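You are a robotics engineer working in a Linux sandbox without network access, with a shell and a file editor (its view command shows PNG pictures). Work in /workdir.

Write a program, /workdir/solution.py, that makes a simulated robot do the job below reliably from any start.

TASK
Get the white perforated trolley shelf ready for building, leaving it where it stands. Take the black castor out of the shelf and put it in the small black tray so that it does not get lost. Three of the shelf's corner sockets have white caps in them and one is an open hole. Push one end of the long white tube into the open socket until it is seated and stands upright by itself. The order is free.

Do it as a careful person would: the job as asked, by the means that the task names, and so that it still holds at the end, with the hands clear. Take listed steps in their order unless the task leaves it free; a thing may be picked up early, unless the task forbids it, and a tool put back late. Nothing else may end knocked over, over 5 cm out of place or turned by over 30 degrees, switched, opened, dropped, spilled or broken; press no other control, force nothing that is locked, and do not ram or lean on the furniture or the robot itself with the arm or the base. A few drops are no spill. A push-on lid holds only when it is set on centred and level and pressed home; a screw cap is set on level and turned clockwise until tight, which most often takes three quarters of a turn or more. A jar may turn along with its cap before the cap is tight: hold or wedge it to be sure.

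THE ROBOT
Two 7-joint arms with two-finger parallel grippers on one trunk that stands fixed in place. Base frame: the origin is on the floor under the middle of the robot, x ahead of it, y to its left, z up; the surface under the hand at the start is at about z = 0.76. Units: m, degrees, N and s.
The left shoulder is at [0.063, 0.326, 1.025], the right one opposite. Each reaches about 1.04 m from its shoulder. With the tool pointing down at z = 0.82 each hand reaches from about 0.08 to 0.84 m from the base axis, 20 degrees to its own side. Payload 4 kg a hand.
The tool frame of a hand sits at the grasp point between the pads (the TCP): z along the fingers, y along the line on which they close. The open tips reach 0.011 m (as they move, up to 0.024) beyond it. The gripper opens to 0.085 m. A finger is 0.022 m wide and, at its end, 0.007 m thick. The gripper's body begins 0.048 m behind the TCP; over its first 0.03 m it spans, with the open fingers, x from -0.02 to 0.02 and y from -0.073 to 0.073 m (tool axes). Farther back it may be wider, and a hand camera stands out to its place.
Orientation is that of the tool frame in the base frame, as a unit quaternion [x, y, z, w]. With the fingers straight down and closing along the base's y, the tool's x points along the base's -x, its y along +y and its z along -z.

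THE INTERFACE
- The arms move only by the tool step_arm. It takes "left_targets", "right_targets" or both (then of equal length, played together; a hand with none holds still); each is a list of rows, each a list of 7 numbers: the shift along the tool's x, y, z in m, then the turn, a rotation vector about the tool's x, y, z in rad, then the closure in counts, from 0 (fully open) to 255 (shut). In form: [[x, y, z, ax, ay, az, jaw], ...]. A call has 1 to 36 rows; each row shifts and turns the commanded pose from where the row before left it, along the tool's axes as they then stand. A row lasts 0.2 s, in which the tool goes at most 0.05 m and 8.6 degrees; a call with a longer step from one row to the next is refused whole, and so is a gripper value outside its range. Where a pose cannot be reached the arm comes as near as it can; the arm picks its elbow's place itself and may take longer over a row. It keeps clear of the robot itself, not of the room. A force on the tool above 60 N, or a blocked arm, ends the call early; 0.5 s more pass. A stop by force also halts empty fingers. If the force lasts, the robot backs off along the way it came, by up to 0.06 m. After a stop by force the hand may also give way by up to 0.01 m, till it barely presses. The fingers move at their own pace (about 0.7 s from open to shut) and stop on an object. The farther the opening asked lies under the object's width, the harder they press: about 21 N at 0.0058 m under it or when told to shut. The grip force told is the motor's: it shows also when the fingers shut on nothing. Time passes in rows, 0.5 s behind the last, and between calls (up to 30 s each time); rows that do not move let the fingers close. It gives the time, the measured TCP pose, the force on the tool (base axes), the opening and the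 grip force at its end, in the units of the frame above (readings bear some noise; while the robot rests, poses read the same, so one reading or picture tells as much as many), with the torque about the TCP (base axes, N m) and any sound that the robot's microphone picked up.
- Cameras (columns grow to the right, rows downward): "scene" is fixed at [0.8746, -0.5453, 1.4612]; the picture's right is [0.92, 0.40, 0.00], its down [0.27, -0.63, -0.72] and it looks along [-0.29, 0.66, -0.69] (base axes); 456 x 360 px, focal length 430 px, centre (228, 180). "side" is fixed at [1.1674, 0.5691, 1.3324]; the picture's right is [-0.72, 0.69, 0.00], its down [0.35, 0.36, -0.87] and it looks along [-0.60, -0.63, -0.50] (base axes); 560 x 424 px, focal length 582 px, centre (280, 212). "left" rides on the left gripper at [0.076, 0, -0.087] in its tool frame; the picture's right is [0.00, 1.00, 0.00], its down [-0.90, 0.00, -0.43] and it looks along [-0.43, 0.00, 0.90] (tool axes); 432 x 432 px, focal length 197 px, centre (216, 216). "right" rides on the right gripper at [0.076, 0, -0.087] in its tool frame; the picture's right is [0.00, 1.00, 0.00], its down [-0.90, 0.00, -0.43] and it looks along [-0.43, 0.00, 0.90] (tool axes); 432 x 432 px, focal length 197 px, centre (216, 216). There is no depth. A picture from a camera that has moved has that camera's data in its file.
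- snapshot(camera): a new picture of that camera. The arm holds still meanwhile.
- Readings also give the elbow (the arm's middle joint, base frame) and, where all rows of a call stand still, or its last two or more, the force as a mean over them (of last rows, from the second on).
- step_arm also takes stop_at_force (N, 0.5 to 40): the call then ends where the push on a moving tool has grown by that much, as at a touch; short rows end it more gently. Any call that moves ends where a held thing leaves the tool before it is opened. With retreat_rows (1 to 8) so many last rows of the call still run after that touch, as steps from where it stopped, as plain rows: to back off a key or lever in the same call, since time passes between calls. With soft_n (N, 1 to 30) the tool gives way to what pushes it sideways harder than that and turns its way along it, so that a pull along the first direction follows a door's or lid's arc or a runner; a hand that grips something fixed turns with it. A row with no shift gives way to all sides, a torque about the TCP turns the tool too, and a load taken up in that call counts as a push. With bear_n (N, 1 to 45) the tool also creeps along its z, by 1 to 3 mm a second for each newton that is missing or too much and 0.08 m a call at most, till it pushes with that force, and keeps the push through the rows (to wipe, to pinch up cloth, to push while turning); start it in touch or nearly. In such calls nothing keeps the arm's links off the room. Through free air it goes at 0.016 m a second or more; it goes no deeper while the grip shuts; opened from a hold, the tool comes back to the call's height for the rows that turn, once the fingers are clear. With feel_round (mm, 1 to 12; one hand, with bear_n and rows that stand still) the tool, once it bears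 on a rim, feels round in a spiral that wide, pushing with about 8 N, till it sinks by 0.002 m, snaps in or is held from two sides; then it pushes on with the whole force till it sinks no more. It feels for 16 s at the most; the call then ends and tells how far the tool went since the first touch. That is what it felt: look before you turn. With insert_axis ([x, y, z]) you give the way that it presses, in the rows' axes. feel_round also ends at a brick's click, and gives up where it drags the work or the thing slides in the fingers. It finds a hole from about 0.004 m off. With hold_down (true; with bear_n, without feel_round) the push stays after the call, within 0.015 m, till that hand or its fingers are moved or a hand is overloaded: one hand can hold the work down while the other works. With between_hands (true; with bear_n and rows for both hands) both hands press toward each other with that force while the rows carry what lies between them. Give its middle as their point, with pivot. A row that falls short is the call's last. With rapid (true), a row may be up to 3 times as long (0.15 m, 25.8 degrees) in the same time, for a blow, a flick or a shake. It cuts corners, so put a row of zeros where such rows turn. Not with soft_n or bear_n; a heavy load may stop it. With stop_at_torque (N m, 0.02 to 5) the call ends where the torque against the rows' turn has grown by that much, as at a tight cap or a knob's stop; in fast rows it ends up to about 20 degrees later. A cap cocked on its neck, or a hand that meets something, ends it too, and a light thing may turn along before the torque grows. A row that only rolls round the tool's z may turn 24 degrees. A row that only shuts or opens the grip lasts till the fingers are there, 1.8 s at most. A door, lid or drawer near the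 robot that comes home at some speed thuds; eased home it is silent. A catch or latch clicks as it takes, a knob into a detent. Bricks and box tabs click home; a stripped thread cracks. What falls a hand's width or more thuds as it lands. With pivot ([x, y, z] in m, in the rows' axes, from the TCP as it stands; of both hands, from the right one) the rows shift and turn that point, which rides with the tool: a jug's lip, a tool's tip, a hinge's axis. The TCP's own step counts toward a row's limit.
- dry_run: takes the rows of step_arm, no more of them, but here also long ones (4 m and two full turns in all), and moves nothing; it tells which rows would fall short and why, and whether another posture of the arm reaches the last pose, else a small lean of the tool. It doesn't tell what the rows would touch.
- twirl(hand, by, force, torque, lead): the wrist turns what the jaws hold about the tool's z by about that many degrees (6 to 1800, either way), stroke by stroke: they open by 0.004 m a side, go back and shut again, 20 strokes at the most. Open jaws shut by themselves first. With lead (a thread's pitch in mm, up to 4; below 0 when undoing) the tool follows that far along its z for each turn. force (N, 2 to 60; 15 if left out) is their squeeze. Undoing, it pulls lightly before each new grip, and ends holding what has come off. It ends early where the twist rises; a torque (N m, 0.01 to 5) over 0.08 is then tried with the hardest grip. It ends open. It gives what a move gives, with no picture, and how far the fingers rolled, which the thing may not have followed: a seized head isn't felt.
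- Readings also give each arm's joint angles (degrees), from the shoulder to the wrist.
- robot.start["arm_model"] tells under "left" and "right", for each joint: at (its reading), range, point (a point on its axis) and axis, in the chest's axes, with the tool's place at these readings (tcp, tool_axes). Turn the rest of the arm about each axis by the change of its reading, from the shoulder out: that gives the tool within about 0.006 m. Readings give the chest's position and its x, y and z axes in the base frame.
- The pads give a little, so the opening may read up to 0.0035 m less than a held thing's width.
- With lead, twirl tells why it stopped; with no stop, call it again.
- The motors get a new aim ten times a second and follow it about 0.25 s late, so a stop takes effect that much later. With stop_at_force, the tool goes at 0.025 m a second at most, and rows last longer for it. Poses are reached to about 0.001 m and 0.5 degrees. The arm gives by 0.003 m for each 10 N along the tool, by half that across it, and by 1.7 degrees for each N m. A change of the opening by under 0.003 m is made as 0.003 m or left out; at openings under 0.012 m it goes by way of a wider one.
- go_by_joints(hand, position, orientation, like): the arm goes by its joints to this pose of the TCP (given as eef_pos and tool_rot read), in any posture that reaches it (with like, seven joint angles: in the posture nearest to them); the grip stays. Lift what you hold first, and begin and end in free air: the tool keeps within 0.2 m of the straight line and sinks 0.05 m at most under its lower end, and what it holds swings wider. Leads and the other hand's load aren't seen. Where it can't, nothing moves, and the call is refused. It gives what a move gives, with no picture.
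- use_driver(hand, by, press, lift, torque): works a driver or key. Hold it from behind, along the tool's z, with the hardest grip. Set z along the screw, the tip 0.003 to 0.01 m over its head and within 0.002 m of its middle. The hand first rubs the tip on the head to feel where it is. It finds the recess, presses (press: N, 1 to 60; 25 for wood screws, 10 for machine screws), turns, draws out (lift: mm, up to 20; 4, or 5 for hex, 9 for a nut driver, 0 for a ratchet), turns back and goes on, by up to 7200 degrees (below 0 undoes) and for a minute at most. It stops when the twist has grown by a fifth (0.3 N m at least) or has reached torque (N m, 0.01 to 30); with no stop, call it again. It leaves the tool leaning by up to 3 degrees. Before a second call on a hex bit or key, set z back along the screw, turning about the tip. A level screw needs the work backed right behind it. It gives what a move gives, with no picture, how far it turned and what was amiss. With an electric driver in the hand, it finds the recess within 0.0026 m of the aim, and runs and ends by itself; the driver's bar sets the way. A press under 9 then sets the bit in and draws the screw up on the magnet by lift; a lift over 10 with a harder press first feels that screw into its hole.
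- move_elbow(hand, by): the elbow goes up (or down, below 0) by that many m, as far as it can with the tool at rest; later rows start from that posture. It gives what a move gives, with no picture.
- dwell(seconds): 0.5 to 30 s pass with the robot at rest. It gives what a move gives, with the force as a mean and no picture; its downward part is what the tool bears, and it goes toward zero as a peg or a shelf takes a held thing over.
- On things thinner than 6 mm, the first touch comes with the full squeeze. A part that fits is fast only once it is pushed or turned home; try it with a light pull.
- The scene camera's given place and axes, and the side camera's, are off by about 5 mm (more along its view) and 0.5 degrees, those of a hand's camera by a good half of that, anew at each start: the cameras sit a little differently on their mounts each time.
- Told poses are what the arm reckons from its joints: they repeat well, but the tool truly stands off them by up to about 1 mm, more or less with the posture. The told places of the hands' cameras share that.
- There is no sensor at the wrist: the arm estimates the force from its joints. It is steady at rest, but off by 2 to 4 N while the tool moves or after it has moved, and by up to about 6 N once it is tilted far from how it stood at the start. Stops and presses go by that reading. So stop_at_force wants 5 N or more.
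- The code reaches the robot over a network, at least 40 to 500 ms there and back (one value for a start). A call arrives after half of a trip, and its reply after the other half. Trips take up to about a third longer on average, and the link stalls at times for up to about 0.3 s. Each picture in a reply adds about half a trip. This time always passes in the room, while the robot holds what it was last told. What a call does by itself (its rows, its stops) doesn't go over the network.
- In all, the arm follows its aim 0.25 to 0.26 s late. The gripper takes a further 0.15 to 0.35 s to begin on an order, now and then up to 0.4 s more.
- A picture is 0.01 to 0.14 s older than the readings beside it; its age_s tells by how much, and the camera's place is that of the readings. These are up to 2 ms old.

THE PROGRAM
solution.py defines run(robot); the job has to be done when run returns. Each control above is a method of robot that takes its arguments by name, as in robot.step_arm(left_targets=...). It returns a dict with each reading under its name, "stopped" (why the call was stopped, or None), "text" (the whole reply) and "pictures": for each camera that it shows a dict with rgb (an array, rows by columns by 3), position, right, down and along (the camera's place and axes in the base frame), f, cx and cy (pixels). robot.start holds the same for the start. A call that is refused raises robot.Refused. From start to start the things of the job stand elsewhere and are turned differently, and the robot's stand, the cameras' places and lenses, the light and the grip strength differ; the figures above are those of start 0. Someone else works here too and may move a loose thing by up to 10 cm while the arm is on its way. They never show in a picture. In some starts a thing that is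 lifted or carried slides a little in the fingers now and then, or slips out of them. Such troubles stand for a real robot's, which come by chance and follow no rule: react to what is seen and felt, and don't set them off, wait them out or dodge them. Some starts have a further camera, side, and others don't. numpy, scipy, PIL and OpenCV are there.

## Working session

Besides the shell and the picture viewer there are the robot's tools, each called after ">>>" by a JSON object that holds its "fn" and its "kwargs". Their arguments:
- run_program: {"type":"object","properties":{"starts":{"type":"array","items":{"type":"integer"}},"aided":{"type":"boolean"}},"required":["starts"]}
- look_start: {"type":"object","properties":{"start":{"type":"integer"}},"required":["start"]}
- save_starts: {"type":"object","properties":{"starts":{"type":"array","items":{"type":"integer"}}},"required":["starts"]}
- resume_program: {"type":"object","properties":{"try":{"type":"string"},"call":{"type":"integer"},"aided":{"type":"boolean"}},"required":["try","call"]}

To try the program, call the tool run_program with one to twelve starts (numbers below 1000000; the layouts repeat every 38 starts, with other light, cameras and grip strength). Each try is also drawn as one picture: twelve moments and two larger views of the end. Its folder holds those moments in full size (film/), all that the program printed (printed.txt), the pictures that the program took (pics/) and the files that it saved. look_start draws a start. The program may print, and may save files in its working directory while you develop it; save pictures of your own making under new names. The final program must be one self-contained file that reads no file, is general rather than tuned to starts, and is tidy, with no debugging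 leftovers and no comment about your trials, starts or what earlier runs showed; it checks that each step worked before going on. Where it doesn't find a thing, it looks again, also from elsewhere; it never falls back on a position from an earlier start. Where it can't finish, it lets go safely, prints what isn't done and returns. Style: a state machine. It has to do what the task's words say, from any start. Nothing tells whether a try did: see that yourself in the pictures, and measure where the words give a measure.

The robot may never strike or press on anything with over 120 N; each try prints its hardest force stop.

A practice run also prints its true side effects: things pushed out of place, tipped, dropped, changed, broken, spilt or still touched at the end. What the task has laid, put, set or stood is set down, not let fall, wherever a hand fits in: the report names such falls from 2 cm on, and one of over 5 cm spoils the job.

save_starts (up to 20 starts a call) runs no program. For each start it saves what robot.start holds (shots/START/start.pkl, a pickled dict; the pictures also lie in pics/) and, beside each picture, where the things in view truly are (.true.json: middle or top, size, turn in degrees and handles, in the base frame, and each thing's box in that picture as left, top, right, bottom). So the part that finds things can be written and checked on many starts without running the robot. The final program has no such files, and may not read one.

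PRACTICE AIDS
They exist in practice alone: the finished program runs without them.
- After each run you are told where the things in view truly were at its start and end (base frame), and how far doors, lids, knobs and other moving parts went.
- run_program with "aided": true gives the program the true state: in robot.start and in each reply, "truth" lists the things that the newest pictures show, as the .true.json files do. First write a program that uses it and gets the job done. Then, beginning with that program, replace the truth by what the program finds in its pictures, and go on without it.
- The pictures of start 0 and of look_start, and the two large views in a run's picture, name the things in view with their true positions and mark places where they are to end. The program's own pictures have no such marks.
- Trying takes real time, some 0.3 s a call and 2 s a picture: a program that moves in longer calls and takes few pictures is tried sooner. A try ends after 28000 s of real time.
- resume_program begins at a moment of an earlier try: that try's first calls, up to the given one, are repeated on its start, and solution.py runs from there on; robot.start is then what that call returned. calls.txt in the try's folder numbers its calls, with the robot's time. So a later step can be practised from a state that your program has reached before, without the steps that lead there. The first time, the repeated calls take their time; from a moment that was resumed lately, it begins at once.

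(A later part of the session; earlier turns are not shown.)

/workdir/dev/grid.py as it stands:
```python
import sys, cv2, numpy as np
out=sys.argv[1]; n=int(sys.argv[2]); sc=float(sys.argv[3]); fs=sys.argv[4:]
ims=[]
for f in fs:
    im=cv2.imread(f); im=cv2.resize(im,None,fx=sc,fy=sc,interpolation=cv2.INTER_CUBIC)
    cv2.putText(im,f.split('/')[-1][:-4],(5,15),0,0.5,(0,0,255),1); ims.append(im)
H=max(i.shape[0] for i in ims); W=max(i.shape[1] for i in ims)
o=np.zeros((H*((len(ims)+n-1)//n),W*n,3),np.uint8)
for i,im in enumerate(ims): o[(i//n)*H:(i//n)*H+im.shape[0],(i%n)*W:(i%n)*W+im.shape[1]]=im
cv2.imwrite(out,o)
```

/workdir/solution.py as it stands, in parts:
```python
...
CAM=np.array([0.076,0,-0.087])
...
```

```bash
cd /workdir; head -16 runs/007_start24/printed.txt | cut -c1-420; python3 dev/grid.py dev/g.png 4 1 $(ls runs/007_start24/pics/*.png | grep -v 000_ | grep -v scene)
```

```text
gbj left [0.5246 0.2068 1.0275] err [-0.0348 -0.2966  0.0963] ang 0.29 stop None q [-18.1, 10.4, -38.3, 108.3, 13.9, 36.0, -12.5] t 8.8 2.7
gbj right [ 0.5246 -0.2068  1.0275] err [-0.2348  0.3966  0.2963] ang 0.06 stop None q [-17.9, 10.3, -37.6, 108.3, 12.7, 36.1, -11.2] t 17.4 2.5
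right 35 0.1 {'stopped': None, 'every row is in reach': ''}
right 45 0.1 {'stopped': None, 'every row is in reach': ''}
right 60 0.4 {'stopped': None, 'right hand would fall short': 'row 4, 5 (row 4: joint 4 at its end (1 is at the shoulder); short by 0.032 m and 10.0 degrees; no clear posture reaches the last pose from here; it does with the tool turned by [8.0, -29.0, 0.0] degrees about the base axes)'}
right 90 0.4 {'stopped': None, 'right hand would fall short': 'row 4, 5 (row 4: joint 4 at its end (1 is at the shoulder); short by 0.214 m and 69.0 degrees; no clear posture reaches the last pose from here)'}
left 35 0.5 {'stopped': None, 'left hand would fall short': 'row 5 (row 5: joint 4 at its end (1 is at the shoulder); short by 0.01 m and 0.0 degrees; no clear posture reaches the last pose from here)'}
left 45 0.4 {'stopped': None, 'left hand would fall short': 'row 4, 5 (row 4: joint 4 at its end (1 is at the shoulder); short by 0.033 m and 10.0 degrees; no clear posture reaches the last pose from here)'}
left 60 0.4 {'stopped': None, 'left hand would fall short': 'row 4, 5 (row 4: joint 4 at its end (1 is at the shoulder); short by 0.129 m and 41.0 degrees; no clear posture reaches the last pose from here)'}
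left 90 0.4 {'stopped': None, 'left hand would fall short': 'row 1, 2, 3, 4, 5 (row 1: joint 4 at its end (1 is at the shoulder); short by 0.05 m and 11.0 degrees; no clear posture reaches the last pose from here)'}
left hand would fall short: row 1, 2, 3, 4, 5 (row 1: joint 4 at its end (1 is at the shoulder); short by 0.05 m and 11.0 degrees; no clear posture reaches the last pose from here)
move right [ 0.72   -0.1145  0.8675] err [ 0.     -0.7147 -0.7853] ang 0.24 stop None F [-1.3, 0.8, 0.1] w 0.0583 q [-19.7, 77.5, -68.4, 50.2, 22.3, 65.9, 76.5] t 22.2 [] 0.9
move right [ 0.72   -0.0845  0.7875] err [ 0.9    -0.3147  0.1147] ang 0.24 stop None F [-1.3, 1.6, 1.3] w 0.0583 q [-16.9, 83.6, -65.8, 51.0, 23.4, 58.6, 78.6] t 23.8 [] 0.4
grip right 255 0.0235 28.8 25.7
   truth castor {'centre': [0.721, -0.104, 0.77], 'yaw': 178.0, 'tilt': 90, 'foot_top_z': [0.762, 0.778]}
   truth first castor wheel {'centre': [0.721, -0.076, 0.779], 'moves': 'turns', 'axis': [1.0, -0.01, -0.01], 'pivot': [0.721, -0.076, 0.779], 'now': -95.0, 'shut_open': [0.0, 360.0]}
```

View /workdir/dev/g.png

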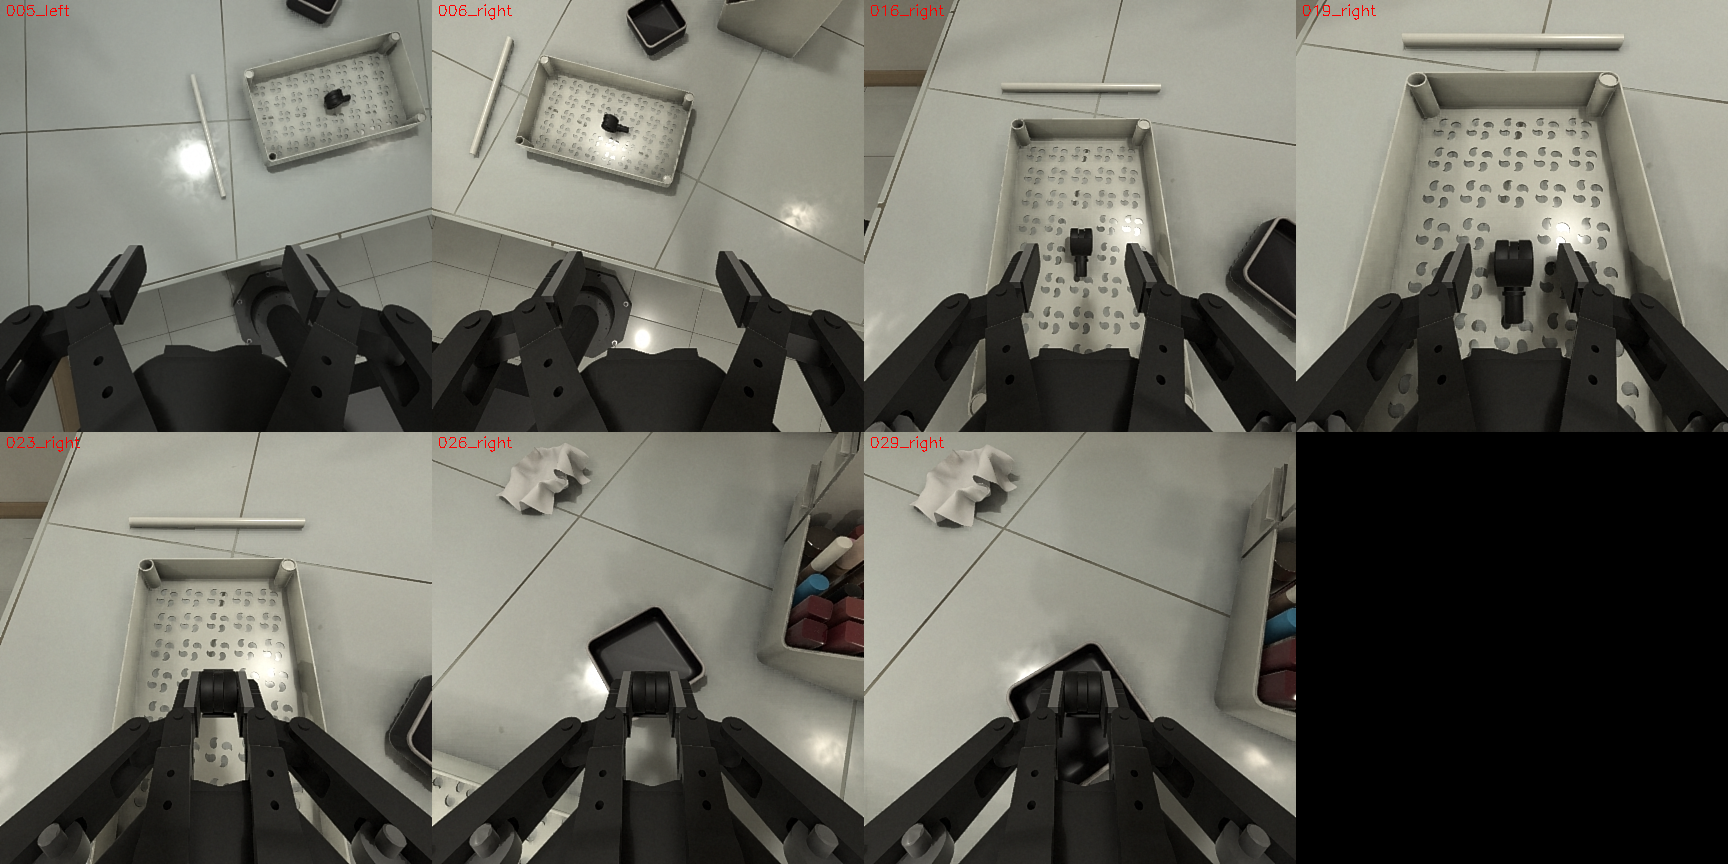

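```bash
cd /workdir; cat > dev/collect.py <<'E'
import numpy as np, pickle, time
from scipy.spatial.transform import Rotation as Rot
np.set_printoptions(precision=4, suppress=True, linewidth=160)
UP=np.array([0,0,1.]); CAM=np.array([0.076,0,-0.087])
def heading(az): return np.array([np.cos(np.radians(az)),np.sin(np.radians(az)),0])
def azimuth(v): return np.degrees(np.arctan2(v[1],v[0]))
def hand_rot(az,pitch):
    h=heading(az); p=np.radians(pitch)
    z=h*np.cos(p)-UP*np.sin(p); x=h*np.sin(p)+UP*np.cos(p)
    return np.column_stack([x,np.cross(z,x),z])
def sweep(p0,a0,p1,a1,n=6):
    return [(p0+(p1-p0)*t,hand_rot(*(np.array(a0)+(np.array(a1)-a0)*t))) for t in np.linspace(0,1,n+1)[1:]]
class Arm:
    def __init__(s,robot,side,log):
        s.r=robot; s.side=side; s.jaw=0; s.log=log; s.take(robot.start); s.sync()
        s.shoulder=np.array([0.063,0.326 if side=='left' else -0.326,1.025])
    def take(s,r):
        s.rep=r; s.pos=np.array(r[s.side+'_eef_pos']); s.rot=Rot.from_quat(r[s.side+'_tool_rot']).as_matrix()
        s.force=np.array(r[s.side+'_wrist_force']); s.width=r[s.side+'_grip_width']; s.log['last']=r
        if r['stopped']: print('   STOP',r['stopped'][:110])
    def sync(s): s.ap,s.aR=s.pos,s.rot
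    def rows(s,path,step=9,turn=999):
        p0,R0=s.ap,s.aR; out=[]
        for p1,R1 in path:
            rv=Rot.from_matrix(R0.T@R1).as_rotvec()
            n=int(max(1,np.ceil(np.linalg.norm(p1-p0)/step),np.ceil(np.degrees(np.linalg.norm(rv))/turn)))
            for i in range(n):
                R=R0@Rot.from_rotvec(rv*i/n).as_matrix()
                out.append([*map(float,R.T@(p1-p0)/n),*map(float,rv/n),s.jaw])
            p0,R0=p1,R1
        return out
    def can(s,path):
        r=s.r.dry_run(**{s.side+'_targets':s.rows(path)})
        return 'fall short' not in r['text']
    def go(s,path,step=0.035,turn=7,**k):
        rows=s.rows(path,step,turn)
        for i in range(0,len(rows),36):
            s.take(s.r.step_arm(**{s.side+'_targets':rows[i:i+36]},**k))
            if s.rep['stopped']: s.sync(); return False
        s.ap,s.aR=path[-1]
        e=np.linalg.norm(s.pos-s.ap)
        if e>0.002: print('   off',s.side,(s.pos-s.ap)*1000,s.force,s.rep[s.side+'_joint angles'])
        return True
    def jump(s,p,R):
        s.take(s.r.go_by_joints(hand=s.side,position=p.tolist(),orientation=Rot.from_matrix(R).as_quat().tolist(),like=[0,20,-20,100,10,40,-30])); s.sync()
    def grip(s,w):
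        s.jaw=int(np.clip(round((0.0852-w)/0.000334),0,255)); s.go([(s.ap,s.aR)])
    def snap(s,tag,cam=None):
        r=s.r.snapshot(camera=cam or s.side)
        s.log['views'].append(dict(tag=tag,cam=cam or s.side,pic=r['pictures'][cam or s.side],truth=r.get('truth'),read={k:v for k,v in s.log['last'].items() if k.startswith(('left','right'))}))
        for t in r.get('truth') or []:
            n='socket' if 'socket' in t['name'] else t['name']
            s.log['T'][n]=t
def run(robot):
    log={'views':[],'T':{}}
    try: job(robot,log)
    finally: pickle.dump(log['views'],open('views.pkl','wb'))
def job(robot,log):
    T=log['T']; L=Arm(robot,'left',log); R=Arm(robot,'right',log)
    def where(n):
        return np.array(T[n].get('centre',T[n].get('top')))
    def ready(a):
        s=np.sign(a.shoulder[1]); Q=hand_rot(-s*15,55); return np.array([0.52,s*0.2,1.14])-Q@CAM,Q
    for a in (L,R): a.jump(*ready(a))
    for a in (L,R): a.snap('over')
    L.snap('over','scene')
    def wheel():
        return where('first castor wheel') if 'first castor wheel' in T else where('castor')+[0,0.028,0.009]
    W=wheel(); tray=where('make-up tray')
    pad=np.array([-0.003,0,0.014]); plan=None
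    for pitch in (55,45,35):
        for a,az in ((R,90),(L,-90)):
            az2=azimuth(tray-a.shoulder); Q=hand_rot(az,pitch); Q2=hand_rot(az2,pitch)
            g=W-Q@pad; g2=tray+[0,0,0.007]+heading(az2)*0.03-Q2@pad
            if plan is None and a.can([(g+UP*0.08,Q),(g,Q),(g+UP*0.07,Q),(g2+UP*0.07,Q2),(g2,Q2)]): plan=a,az,pitch
    a,az,pitch=plan; print('plan',a.side,az,pitch)
    Q=hand_rot(az,pitch); a.grip(0.06)
    for i in range(3):
        W=wheel(); g=W-Q@pad
        a.go([(g+UP*0.08-heading(az)*0.03,Q)]); a.snap('castor_pre')
        if np.linalg.norm(W-wheel())<0.003: break
        print('castor moved',W,wheel())
    a.go([(g+UP*0.02,Q),(g,Q)],step=0.02); a.snap('castor_at')
    a.grip(0); print('castor grip',a.width,a.rep[a.side+'_finger_force'])
    a.go([(g+UP*0.07,Q)],step=0.02); a.snap('castor_up'); print(a.width,a.rot.T@(wheel()-a.pos))
    for i in range(3):
        tray=where('make-up tray'); az2=azimuth(tray-a.shoulder); Q2=hand_rot(az2,pitch); h=heading(az2)
        sg=1 if az==90 else -1
        g2=tray+[0,0,0.007]+h*0.01*sg-Q2@pad
        a.go([(g2+UP*0.07-h*0.08,Q2)],step=0.025); a.snap('tray_pre'); print(a.width,a.rot.T@(wheel()-a.pos))
        if np.linalg.norm(tray-where('make-up tray'))<0.003: break
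        print('tray moved',tray,where('make-up tray'))
    a.go([(g2+UP*0.06-h*0.036*sg,Q2)],step=0.02); a.snap('tray_at')
    a.go([(g2+UP*0.028-h*0.036*sg,Q2)],step=0.01)
    a.go([(g2+UP*0.018-h*0.014*sg,Q2),(g2+UP*0.004,Q2)],step=0.003,stop_at_force=8); print('laid',a.force,(a.pos-g2)*1000)
    a.go([(g2-UP*0.006,Q2)],step=0.001,stop_at_force=5); print('touch',a.force,(a.pos-g2)*1000)
    a.grip(0.042)
    a.go([(a.ap+UP*0.04,Q2),(a.ap+UP*0.07-h*0.06,Q2)],step=0.02); a.snap('tray_after'); print('castor end',wheel()-where('make-up tray'),where('make-up tray')-tray)
    a.grip(0.0852); a.go([ready(a)])
    for a in (L,R): a.snap('over2')
    # tube
    a=L; pitch=70; reach=0.09
    Q=hand_rot(0,pitch); pad=np.array([-0.002,0,0.0205])
    for i in range(3):
        tc=where('plastic tube'); gp=tc+heading(0)*(0.1225-reach); g=gp-Q@pad
        a.go([(g+UP*0.10-heading(0)*0.02,Q)]); a.snap('tube_pre')
        if np.linalg.norm(tc-where('plastic tube'))<0.003: break
        print('tube moved',tc,where('plastic tube'),T['plastic tube'])
    a.grip(0.032)
    a.go([(g+UP*0.03,Q),(g+UP*0.008,Q)],step=0.02); a.snap('tube_at')
    a.go([(g-UP*0.008,Q)],step=0.001,stop_at_force=6); print('touch',a.pos,a.force)
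    a.go([(a.pos+UP*0.001,Q)]); a.grip(0); print('tube grip',a.width,a.rep[a.side+'_finger_force'],a.pos,a.force)
    a.snap('tube_held')
    pad=a.rot.T@(gp-a.pos); e=a.rot.T@heading(0); tip=pad+e*reach; print('pad',pad)
    a.go([(a.ap+UP*0.07,Q)],step=0.02); a.snap('tube_up')
    rim=where('socket')+UP*0.016
    for d in (-20,-35,-50):
        azh=azimuth(rim-a.shoulder)+d; Q2=hand_rot(azh+180,pitch+90)
        path=sweep(a.ap,(0,pitch),rim+UP*0.04-Q2@tip,(azh+180,pitch+90))
        if a.can(path+[(rim-UP*0.03-Q2@tip,Q2)]): break
    print('azh',azh)
    a.go(path,step=0.02,turn=6); print(a.width,a.rep['left_joint angles'],a.rep['left_elbow'])
    for azo in (azh+90,azh+100,azh+110,azh+120,azh+130):
        Qo=hand_rot(azo,30); po=rim-heading(azo)*0.13+UP*0.14-Qo@CAM
        if R.can([(po+UP*0.1-heading(azo)*0.02,Qo),(po,Qo)]): break
    print('azo',azo)
    R.go([(po+UP*0.1-heading(azo)*0.02,Qo),(po,Qo)]); print(R.rep['right_joint angles'],R.rep['right_elbow'])
    L.snap('stage'); R.snap('stage'); print(T['plastic tube'],a.pos+a.rot@(tip-e*0.1225))
    rng=np.random.default_rng()
    a.go([(rim+UP*0.016+np.r_[rng.normal(0,0.003,2),0]-Q2@tip,Q2)],step=0.01); L.snap('hover'); R.snap('hover')
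    a.go([(rim+UP*0.016-Q2@tip,Q2)],step=0.01); L.snap('hover'); R.snap('hover')
    d=where('socket')-where('plastic tube'); d[2]=0; print('offset',d)
    a.go([(a.ap+d-UP*0.01,Q2)],step=0.005)
    z0=(rim-Q2@tip)[2]
    a.go([(a.ap-UP*0.016,Q2)],step=0.001,stop_at_force=6); print('in',(a.pos[2]-z0)*1000,a.force)
    if not a.rep['stopped']:
        for i in range(7):
            a.go([(a.ap-UP*0.004,Q2)]+[(a.ap-UP*0.004,Q2)]*2,step=0.001)
            if a.force[2]>22: break
        a.go([(a.pos,Q2)],step=0.003); print(a.pos[2]-z0,a.force)
        L.snap('seated'); R.snap('seated')
        a.grip(0.05); a.go([(a.ap-heading(azh)*0.06+UP*0.02,Q2)],step=0.02)
        L.snap('end'); R.snap('end')
E
cp dev/collect.py solution.py
```

```text
(no output)
```

>>> {"fn": "run_program", "kwargs": {"starts": [24,36], "aided": true}}

```text
start 24: the program ran to its end; ended at 83 s after 55 calls; force stops 0; side effects: tube is still touched; picture: runs/008_start24/film.png
truly, at the start (base frame, m): castor middle [0.72, -0.104, 0.77], turned -90.0 degrees; make-up tray middle [0.941, -0.11, 0.772], turned -43.0 degrees; plastic tube middle [0.72, 0.17, 0.766], turned 89.0 degrees; single tray near right corner socket top [0.641, 0.07, 0.778], turned -90.0 degrees; end cap middle [0.641, -0.21, 0.786], turned -90.0 degrees; end cap middle [0.799, 0.07, 0.786], turned -90.0 degrees; first castor swivel middle [0.72, -0.082, 0.777], turned to 0.0 degrees (shut 0.0, open 360.0); first castor wheel middle [0.72, -0.076, 0.779], turned to -94.9 degrees (shut 0.0, open 360.0)
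truly, at the end (base frame, m): castor middle [0.923, -0.116, 0.772], turned -159.0 degrees; make-up tray middle [0.941, -0.11, 0.772], turned -43.0 degrees; plastic tube middle [0.641, 0.071, 0.916], turned -42.0 degrees; single tray near right corner socket top [0.641, 0.07, 0.778], turned -90.0 degrees; shelf tray middle [0.72, -0.07, 0.777], turned -90.0 degrees; end cap middle [0.799, 0.07, 0.786], turned -90.0 degrees; end cap middle [0.641, -0.21, 0.786], turned -90.0 degrees; end cap middle [0.799, -0.21, 0.786], turned -90.0 degrees; first castor swivel middle [0.944, -0.111, 0.778], turned to -0.0 degrees (shut 0.0, open 360.0); first castor wheel middle [0.95, -0.11, 0.78], turned to -93.4 degrees (shut 0.0, open 360.0)
truly, parts that move: first castor swivel turns from 0 (shut) to 360 (open) degrees: 0 at the start, -0.1 to 0.1 on the way, -0 at the end; first castor wheel turns from 0 (shut) to 360 (open) degrees: -94.9 at the start, -170 to -90.3 on the way, -93.4 at the end
plan right 90 45
castor grip 0.0235 28.6
0.0235 [-0.0023  0.0006  0.0151]
0.0235 [-0.0029 -0.0001  0.0157]
laid [1.2 0.8 0.3] [-0.4575 -1.9308  3.7792]
   STOP stopped in row 10 (right hand): the force on the tool changed by as much as was asked; the commanded pose now 
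touch [1.2 1.3 2.8] [-0.4575 -1.8308  2.3792]
castor end [0.009 0.    0.008] [0. 0. 0.]
   off right [2.2334 1.3976 4.658 ] [-0.9  0.9  0.6] [10.7, 3.3, -6.0, 117.4, 3.7, 25.0, -4.9]
   STOP stopped in row 15 (left hand): the force on the tool changed by as much as was asked; the commanded pose now l
touch [0.7475 0.1693 0.7851] [-1.  -0.3  0.6]
tube grip 0.0125 29.2 [0.7477 0.1693 0.7861] [ 0.  -0.1 -0.3]
pad [-0.0024 -0.0007  0.0205]
azh -43.88886771151327
0.0119 [-38.0, 86.6, -86.1, 122.1, -25.5, -41.8, -74.3] [0.384, 0.5979, 1.056]
azo 46.11113228848673
   off right [2.0347 1.5757 3.0179] [0.1 1.3 1.1] [0.4, 56.1, -32.1, 121.8, 9.5, -44.9, 29.0]
[0.4, 56.1, -32.1, 121.8, 9.5, -44.9, 29.0] [0.407, -0.334, 1.262]
{'name': 'plastic tube', 'centre': [0.642, 0.07, 0.957], 'size': [0.012, 0.012, 0.245], 'yaw': -42.0, 'tilt': 179, 'foot_top_z': [0.834, 1.079]} [0.6413 0.0705 0.9564]
offset [-0.001  0.001  0.   ]
   STOP stopped in row 13 (left hand): the force on the tool changed by as much as was asked; the commanded pose now l
in -0.5871430081577644 [3.6 1.9 0.5]

start 36: the program ran to its end; ended at 84 s after 56 calls; force stops 0; side effects: tube is still touched; picture: runs/008_start36/film.png
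truly, at the start (base frame, m): castor middle [0.72, -0.104, 0.77], turned -90.0 degrees; make-up tray middle [0.948, 0.088, 0.772], turned 109.0 degrees; plastic tube middle [0.72, 0.17, 0.766], turned 89.0 degrees; single tray near right corner socket top [0.641, 0.07, 0.778], turned -90.0 degrees; end cap middle [0.641, -0.21, 0.786], turned -90.0 degrees; first castor wheel middle [0.72, -0.076, 0.779], turned to -94.9 degrees (shut 0.0, open 360.0); first castor swivel middle [0.72, -0.082, 0.777], turned to 0.0 degrees (shut 0.0, open 360.0); shelf tray middle [0.72, -0.07, 0.777], turned -90.0 degrees
truly, at the end (base frame, m): castor middle [0.966, 0.083, 0.772], turned 0.0 degrees; make-up tray middle [0.948, 0.088, 0.772], turned 109.0 degrees; plastic tube middle [0.641, 0.069, 0.916], turned -44.0 degrees; single tray near right corner socket top [0.641, 0.07, 0.778], turned -90.0 degrees; shelf tray middle [0.72, -0.07, 0.777], turned -90.0 degrees; end cap middle [0.799, 0.07, 0.786], turned -90.0 degrees; end cap middle [0.641, -0.21, 0.786], turned -90.0 degrees; end cap middle [0.799, -0.21, 0.786], turned -90.0 degrees; first castor wheel middle [0.939, 0.091, 0.78], turned to -91.6 degrees (shut 0.0, open 360.0); first castor swivel middle [0.945, 0.089, 0.778], turned to -0.1 degrees (shut 0.0, open 360.0)
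truly, parts that move: first castor wheel turns from 0 (shut) to 360 (open) degrees: -94.9 at the start, -170.5 to -88.4 on the way, -91.6 at the end; first castor swivel turns from 0 (shut) to 360 (open) degrees: 0 at the start, -0.4 to 0.1 on the way, -0.1 at the end
plan left -90 45
castor grip 0.0237 38.8
0.0237 [-0.003   0.0011  0.0146]
0.0237 [-0.0045  0.0013  0.0143]
   off left [-0.2966  1.7322 -1.0208] [-2.1  0.8  1.3] [13.5, 77.1, -9.5, 22.6, 12.3, 35.7, -4.0]
   off left [-0.3966  2.0322 -0.8208] [-0.9  0.2  1.1] [13.5, 79.0, -9.0, 24.0, 12.3, 32.3, -4.4]
laid [-1.1  1.   0.7] [0.3682 1.283  3.3792]
   STOP stopped in row 10 (left hand): the force on the tool changed by as much as was asked; the commanded pose now l
touch [-1.4 -0.1  1.8] [0.3682 1.683  2.1792]
castor end [-0.009  0.003  0.008] [0. 0. 0.]
   off left [ 1.8334 -0.2976  3.858 ] [-0.5 -0.3 -0.2] [4.0, 3.5, -12.4, 117.5, 2.8, 24.6, -3.4]
   off left [ 1.332  -0.6     1.8523] [-0.2  0.6  1. ] [14.5, 46.5, -2.6, 69.1, 10.1, 46.1, -21.9]
   off left [-0.268  -0.4     2.0523] [-0.5 -0.3  1.5] [14.6, 55.3, -1.4, 69.1, 10.5, 37.2, -22.7]
   STOP stopped in row 16 (left hand): the force on the tool changed by as much as was asked; the commanded pose now l
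touch [0.7475 0.1695 0.7857] [-1.   0.4  1.6]
tube grip 0.012 38.8 [0.7479 0.1696 0.7873] [-0.8 -0.1  0.9]
pad [-0.0029 -0.0004  0.0216]
azh -43.88886771151327
0.012 [-9.8, 45.0, -23.1, 123.1, -143.6, 49.2, 5.1] [0.35, 0.3861, 1.3241]
azo 46.11113228848673
   off right [2.0347 0.4757 1.3179] [-0.1 -0.4 -0.3] [11.8, 52.5, -14.9, 122.7, 19.5, -50.9, 10.7]
[11.8, 52.5, -14.9, 122.7, 19.5, -50.9, 10.7] [0.3869, -0.2672, 1.2819]
{'name': 'plastic tube', 'centre': [0.643, 0.067, 0.954], 'size': [0.012, 0.012, 0.245], 'yaw': -44.0, 'tilt': 177, 'foot_top_z': [0.832, 1.077]} [0.6413 0.0707 0.9559]
offset [-0.002  0.002  0.   ]
   STOP stopped in row 9 (left hand): the force on the tool changed by as much as was asked; the commanded pose now li
in 1.3734169076548008 [-1.8 -0.1  4.1]
```

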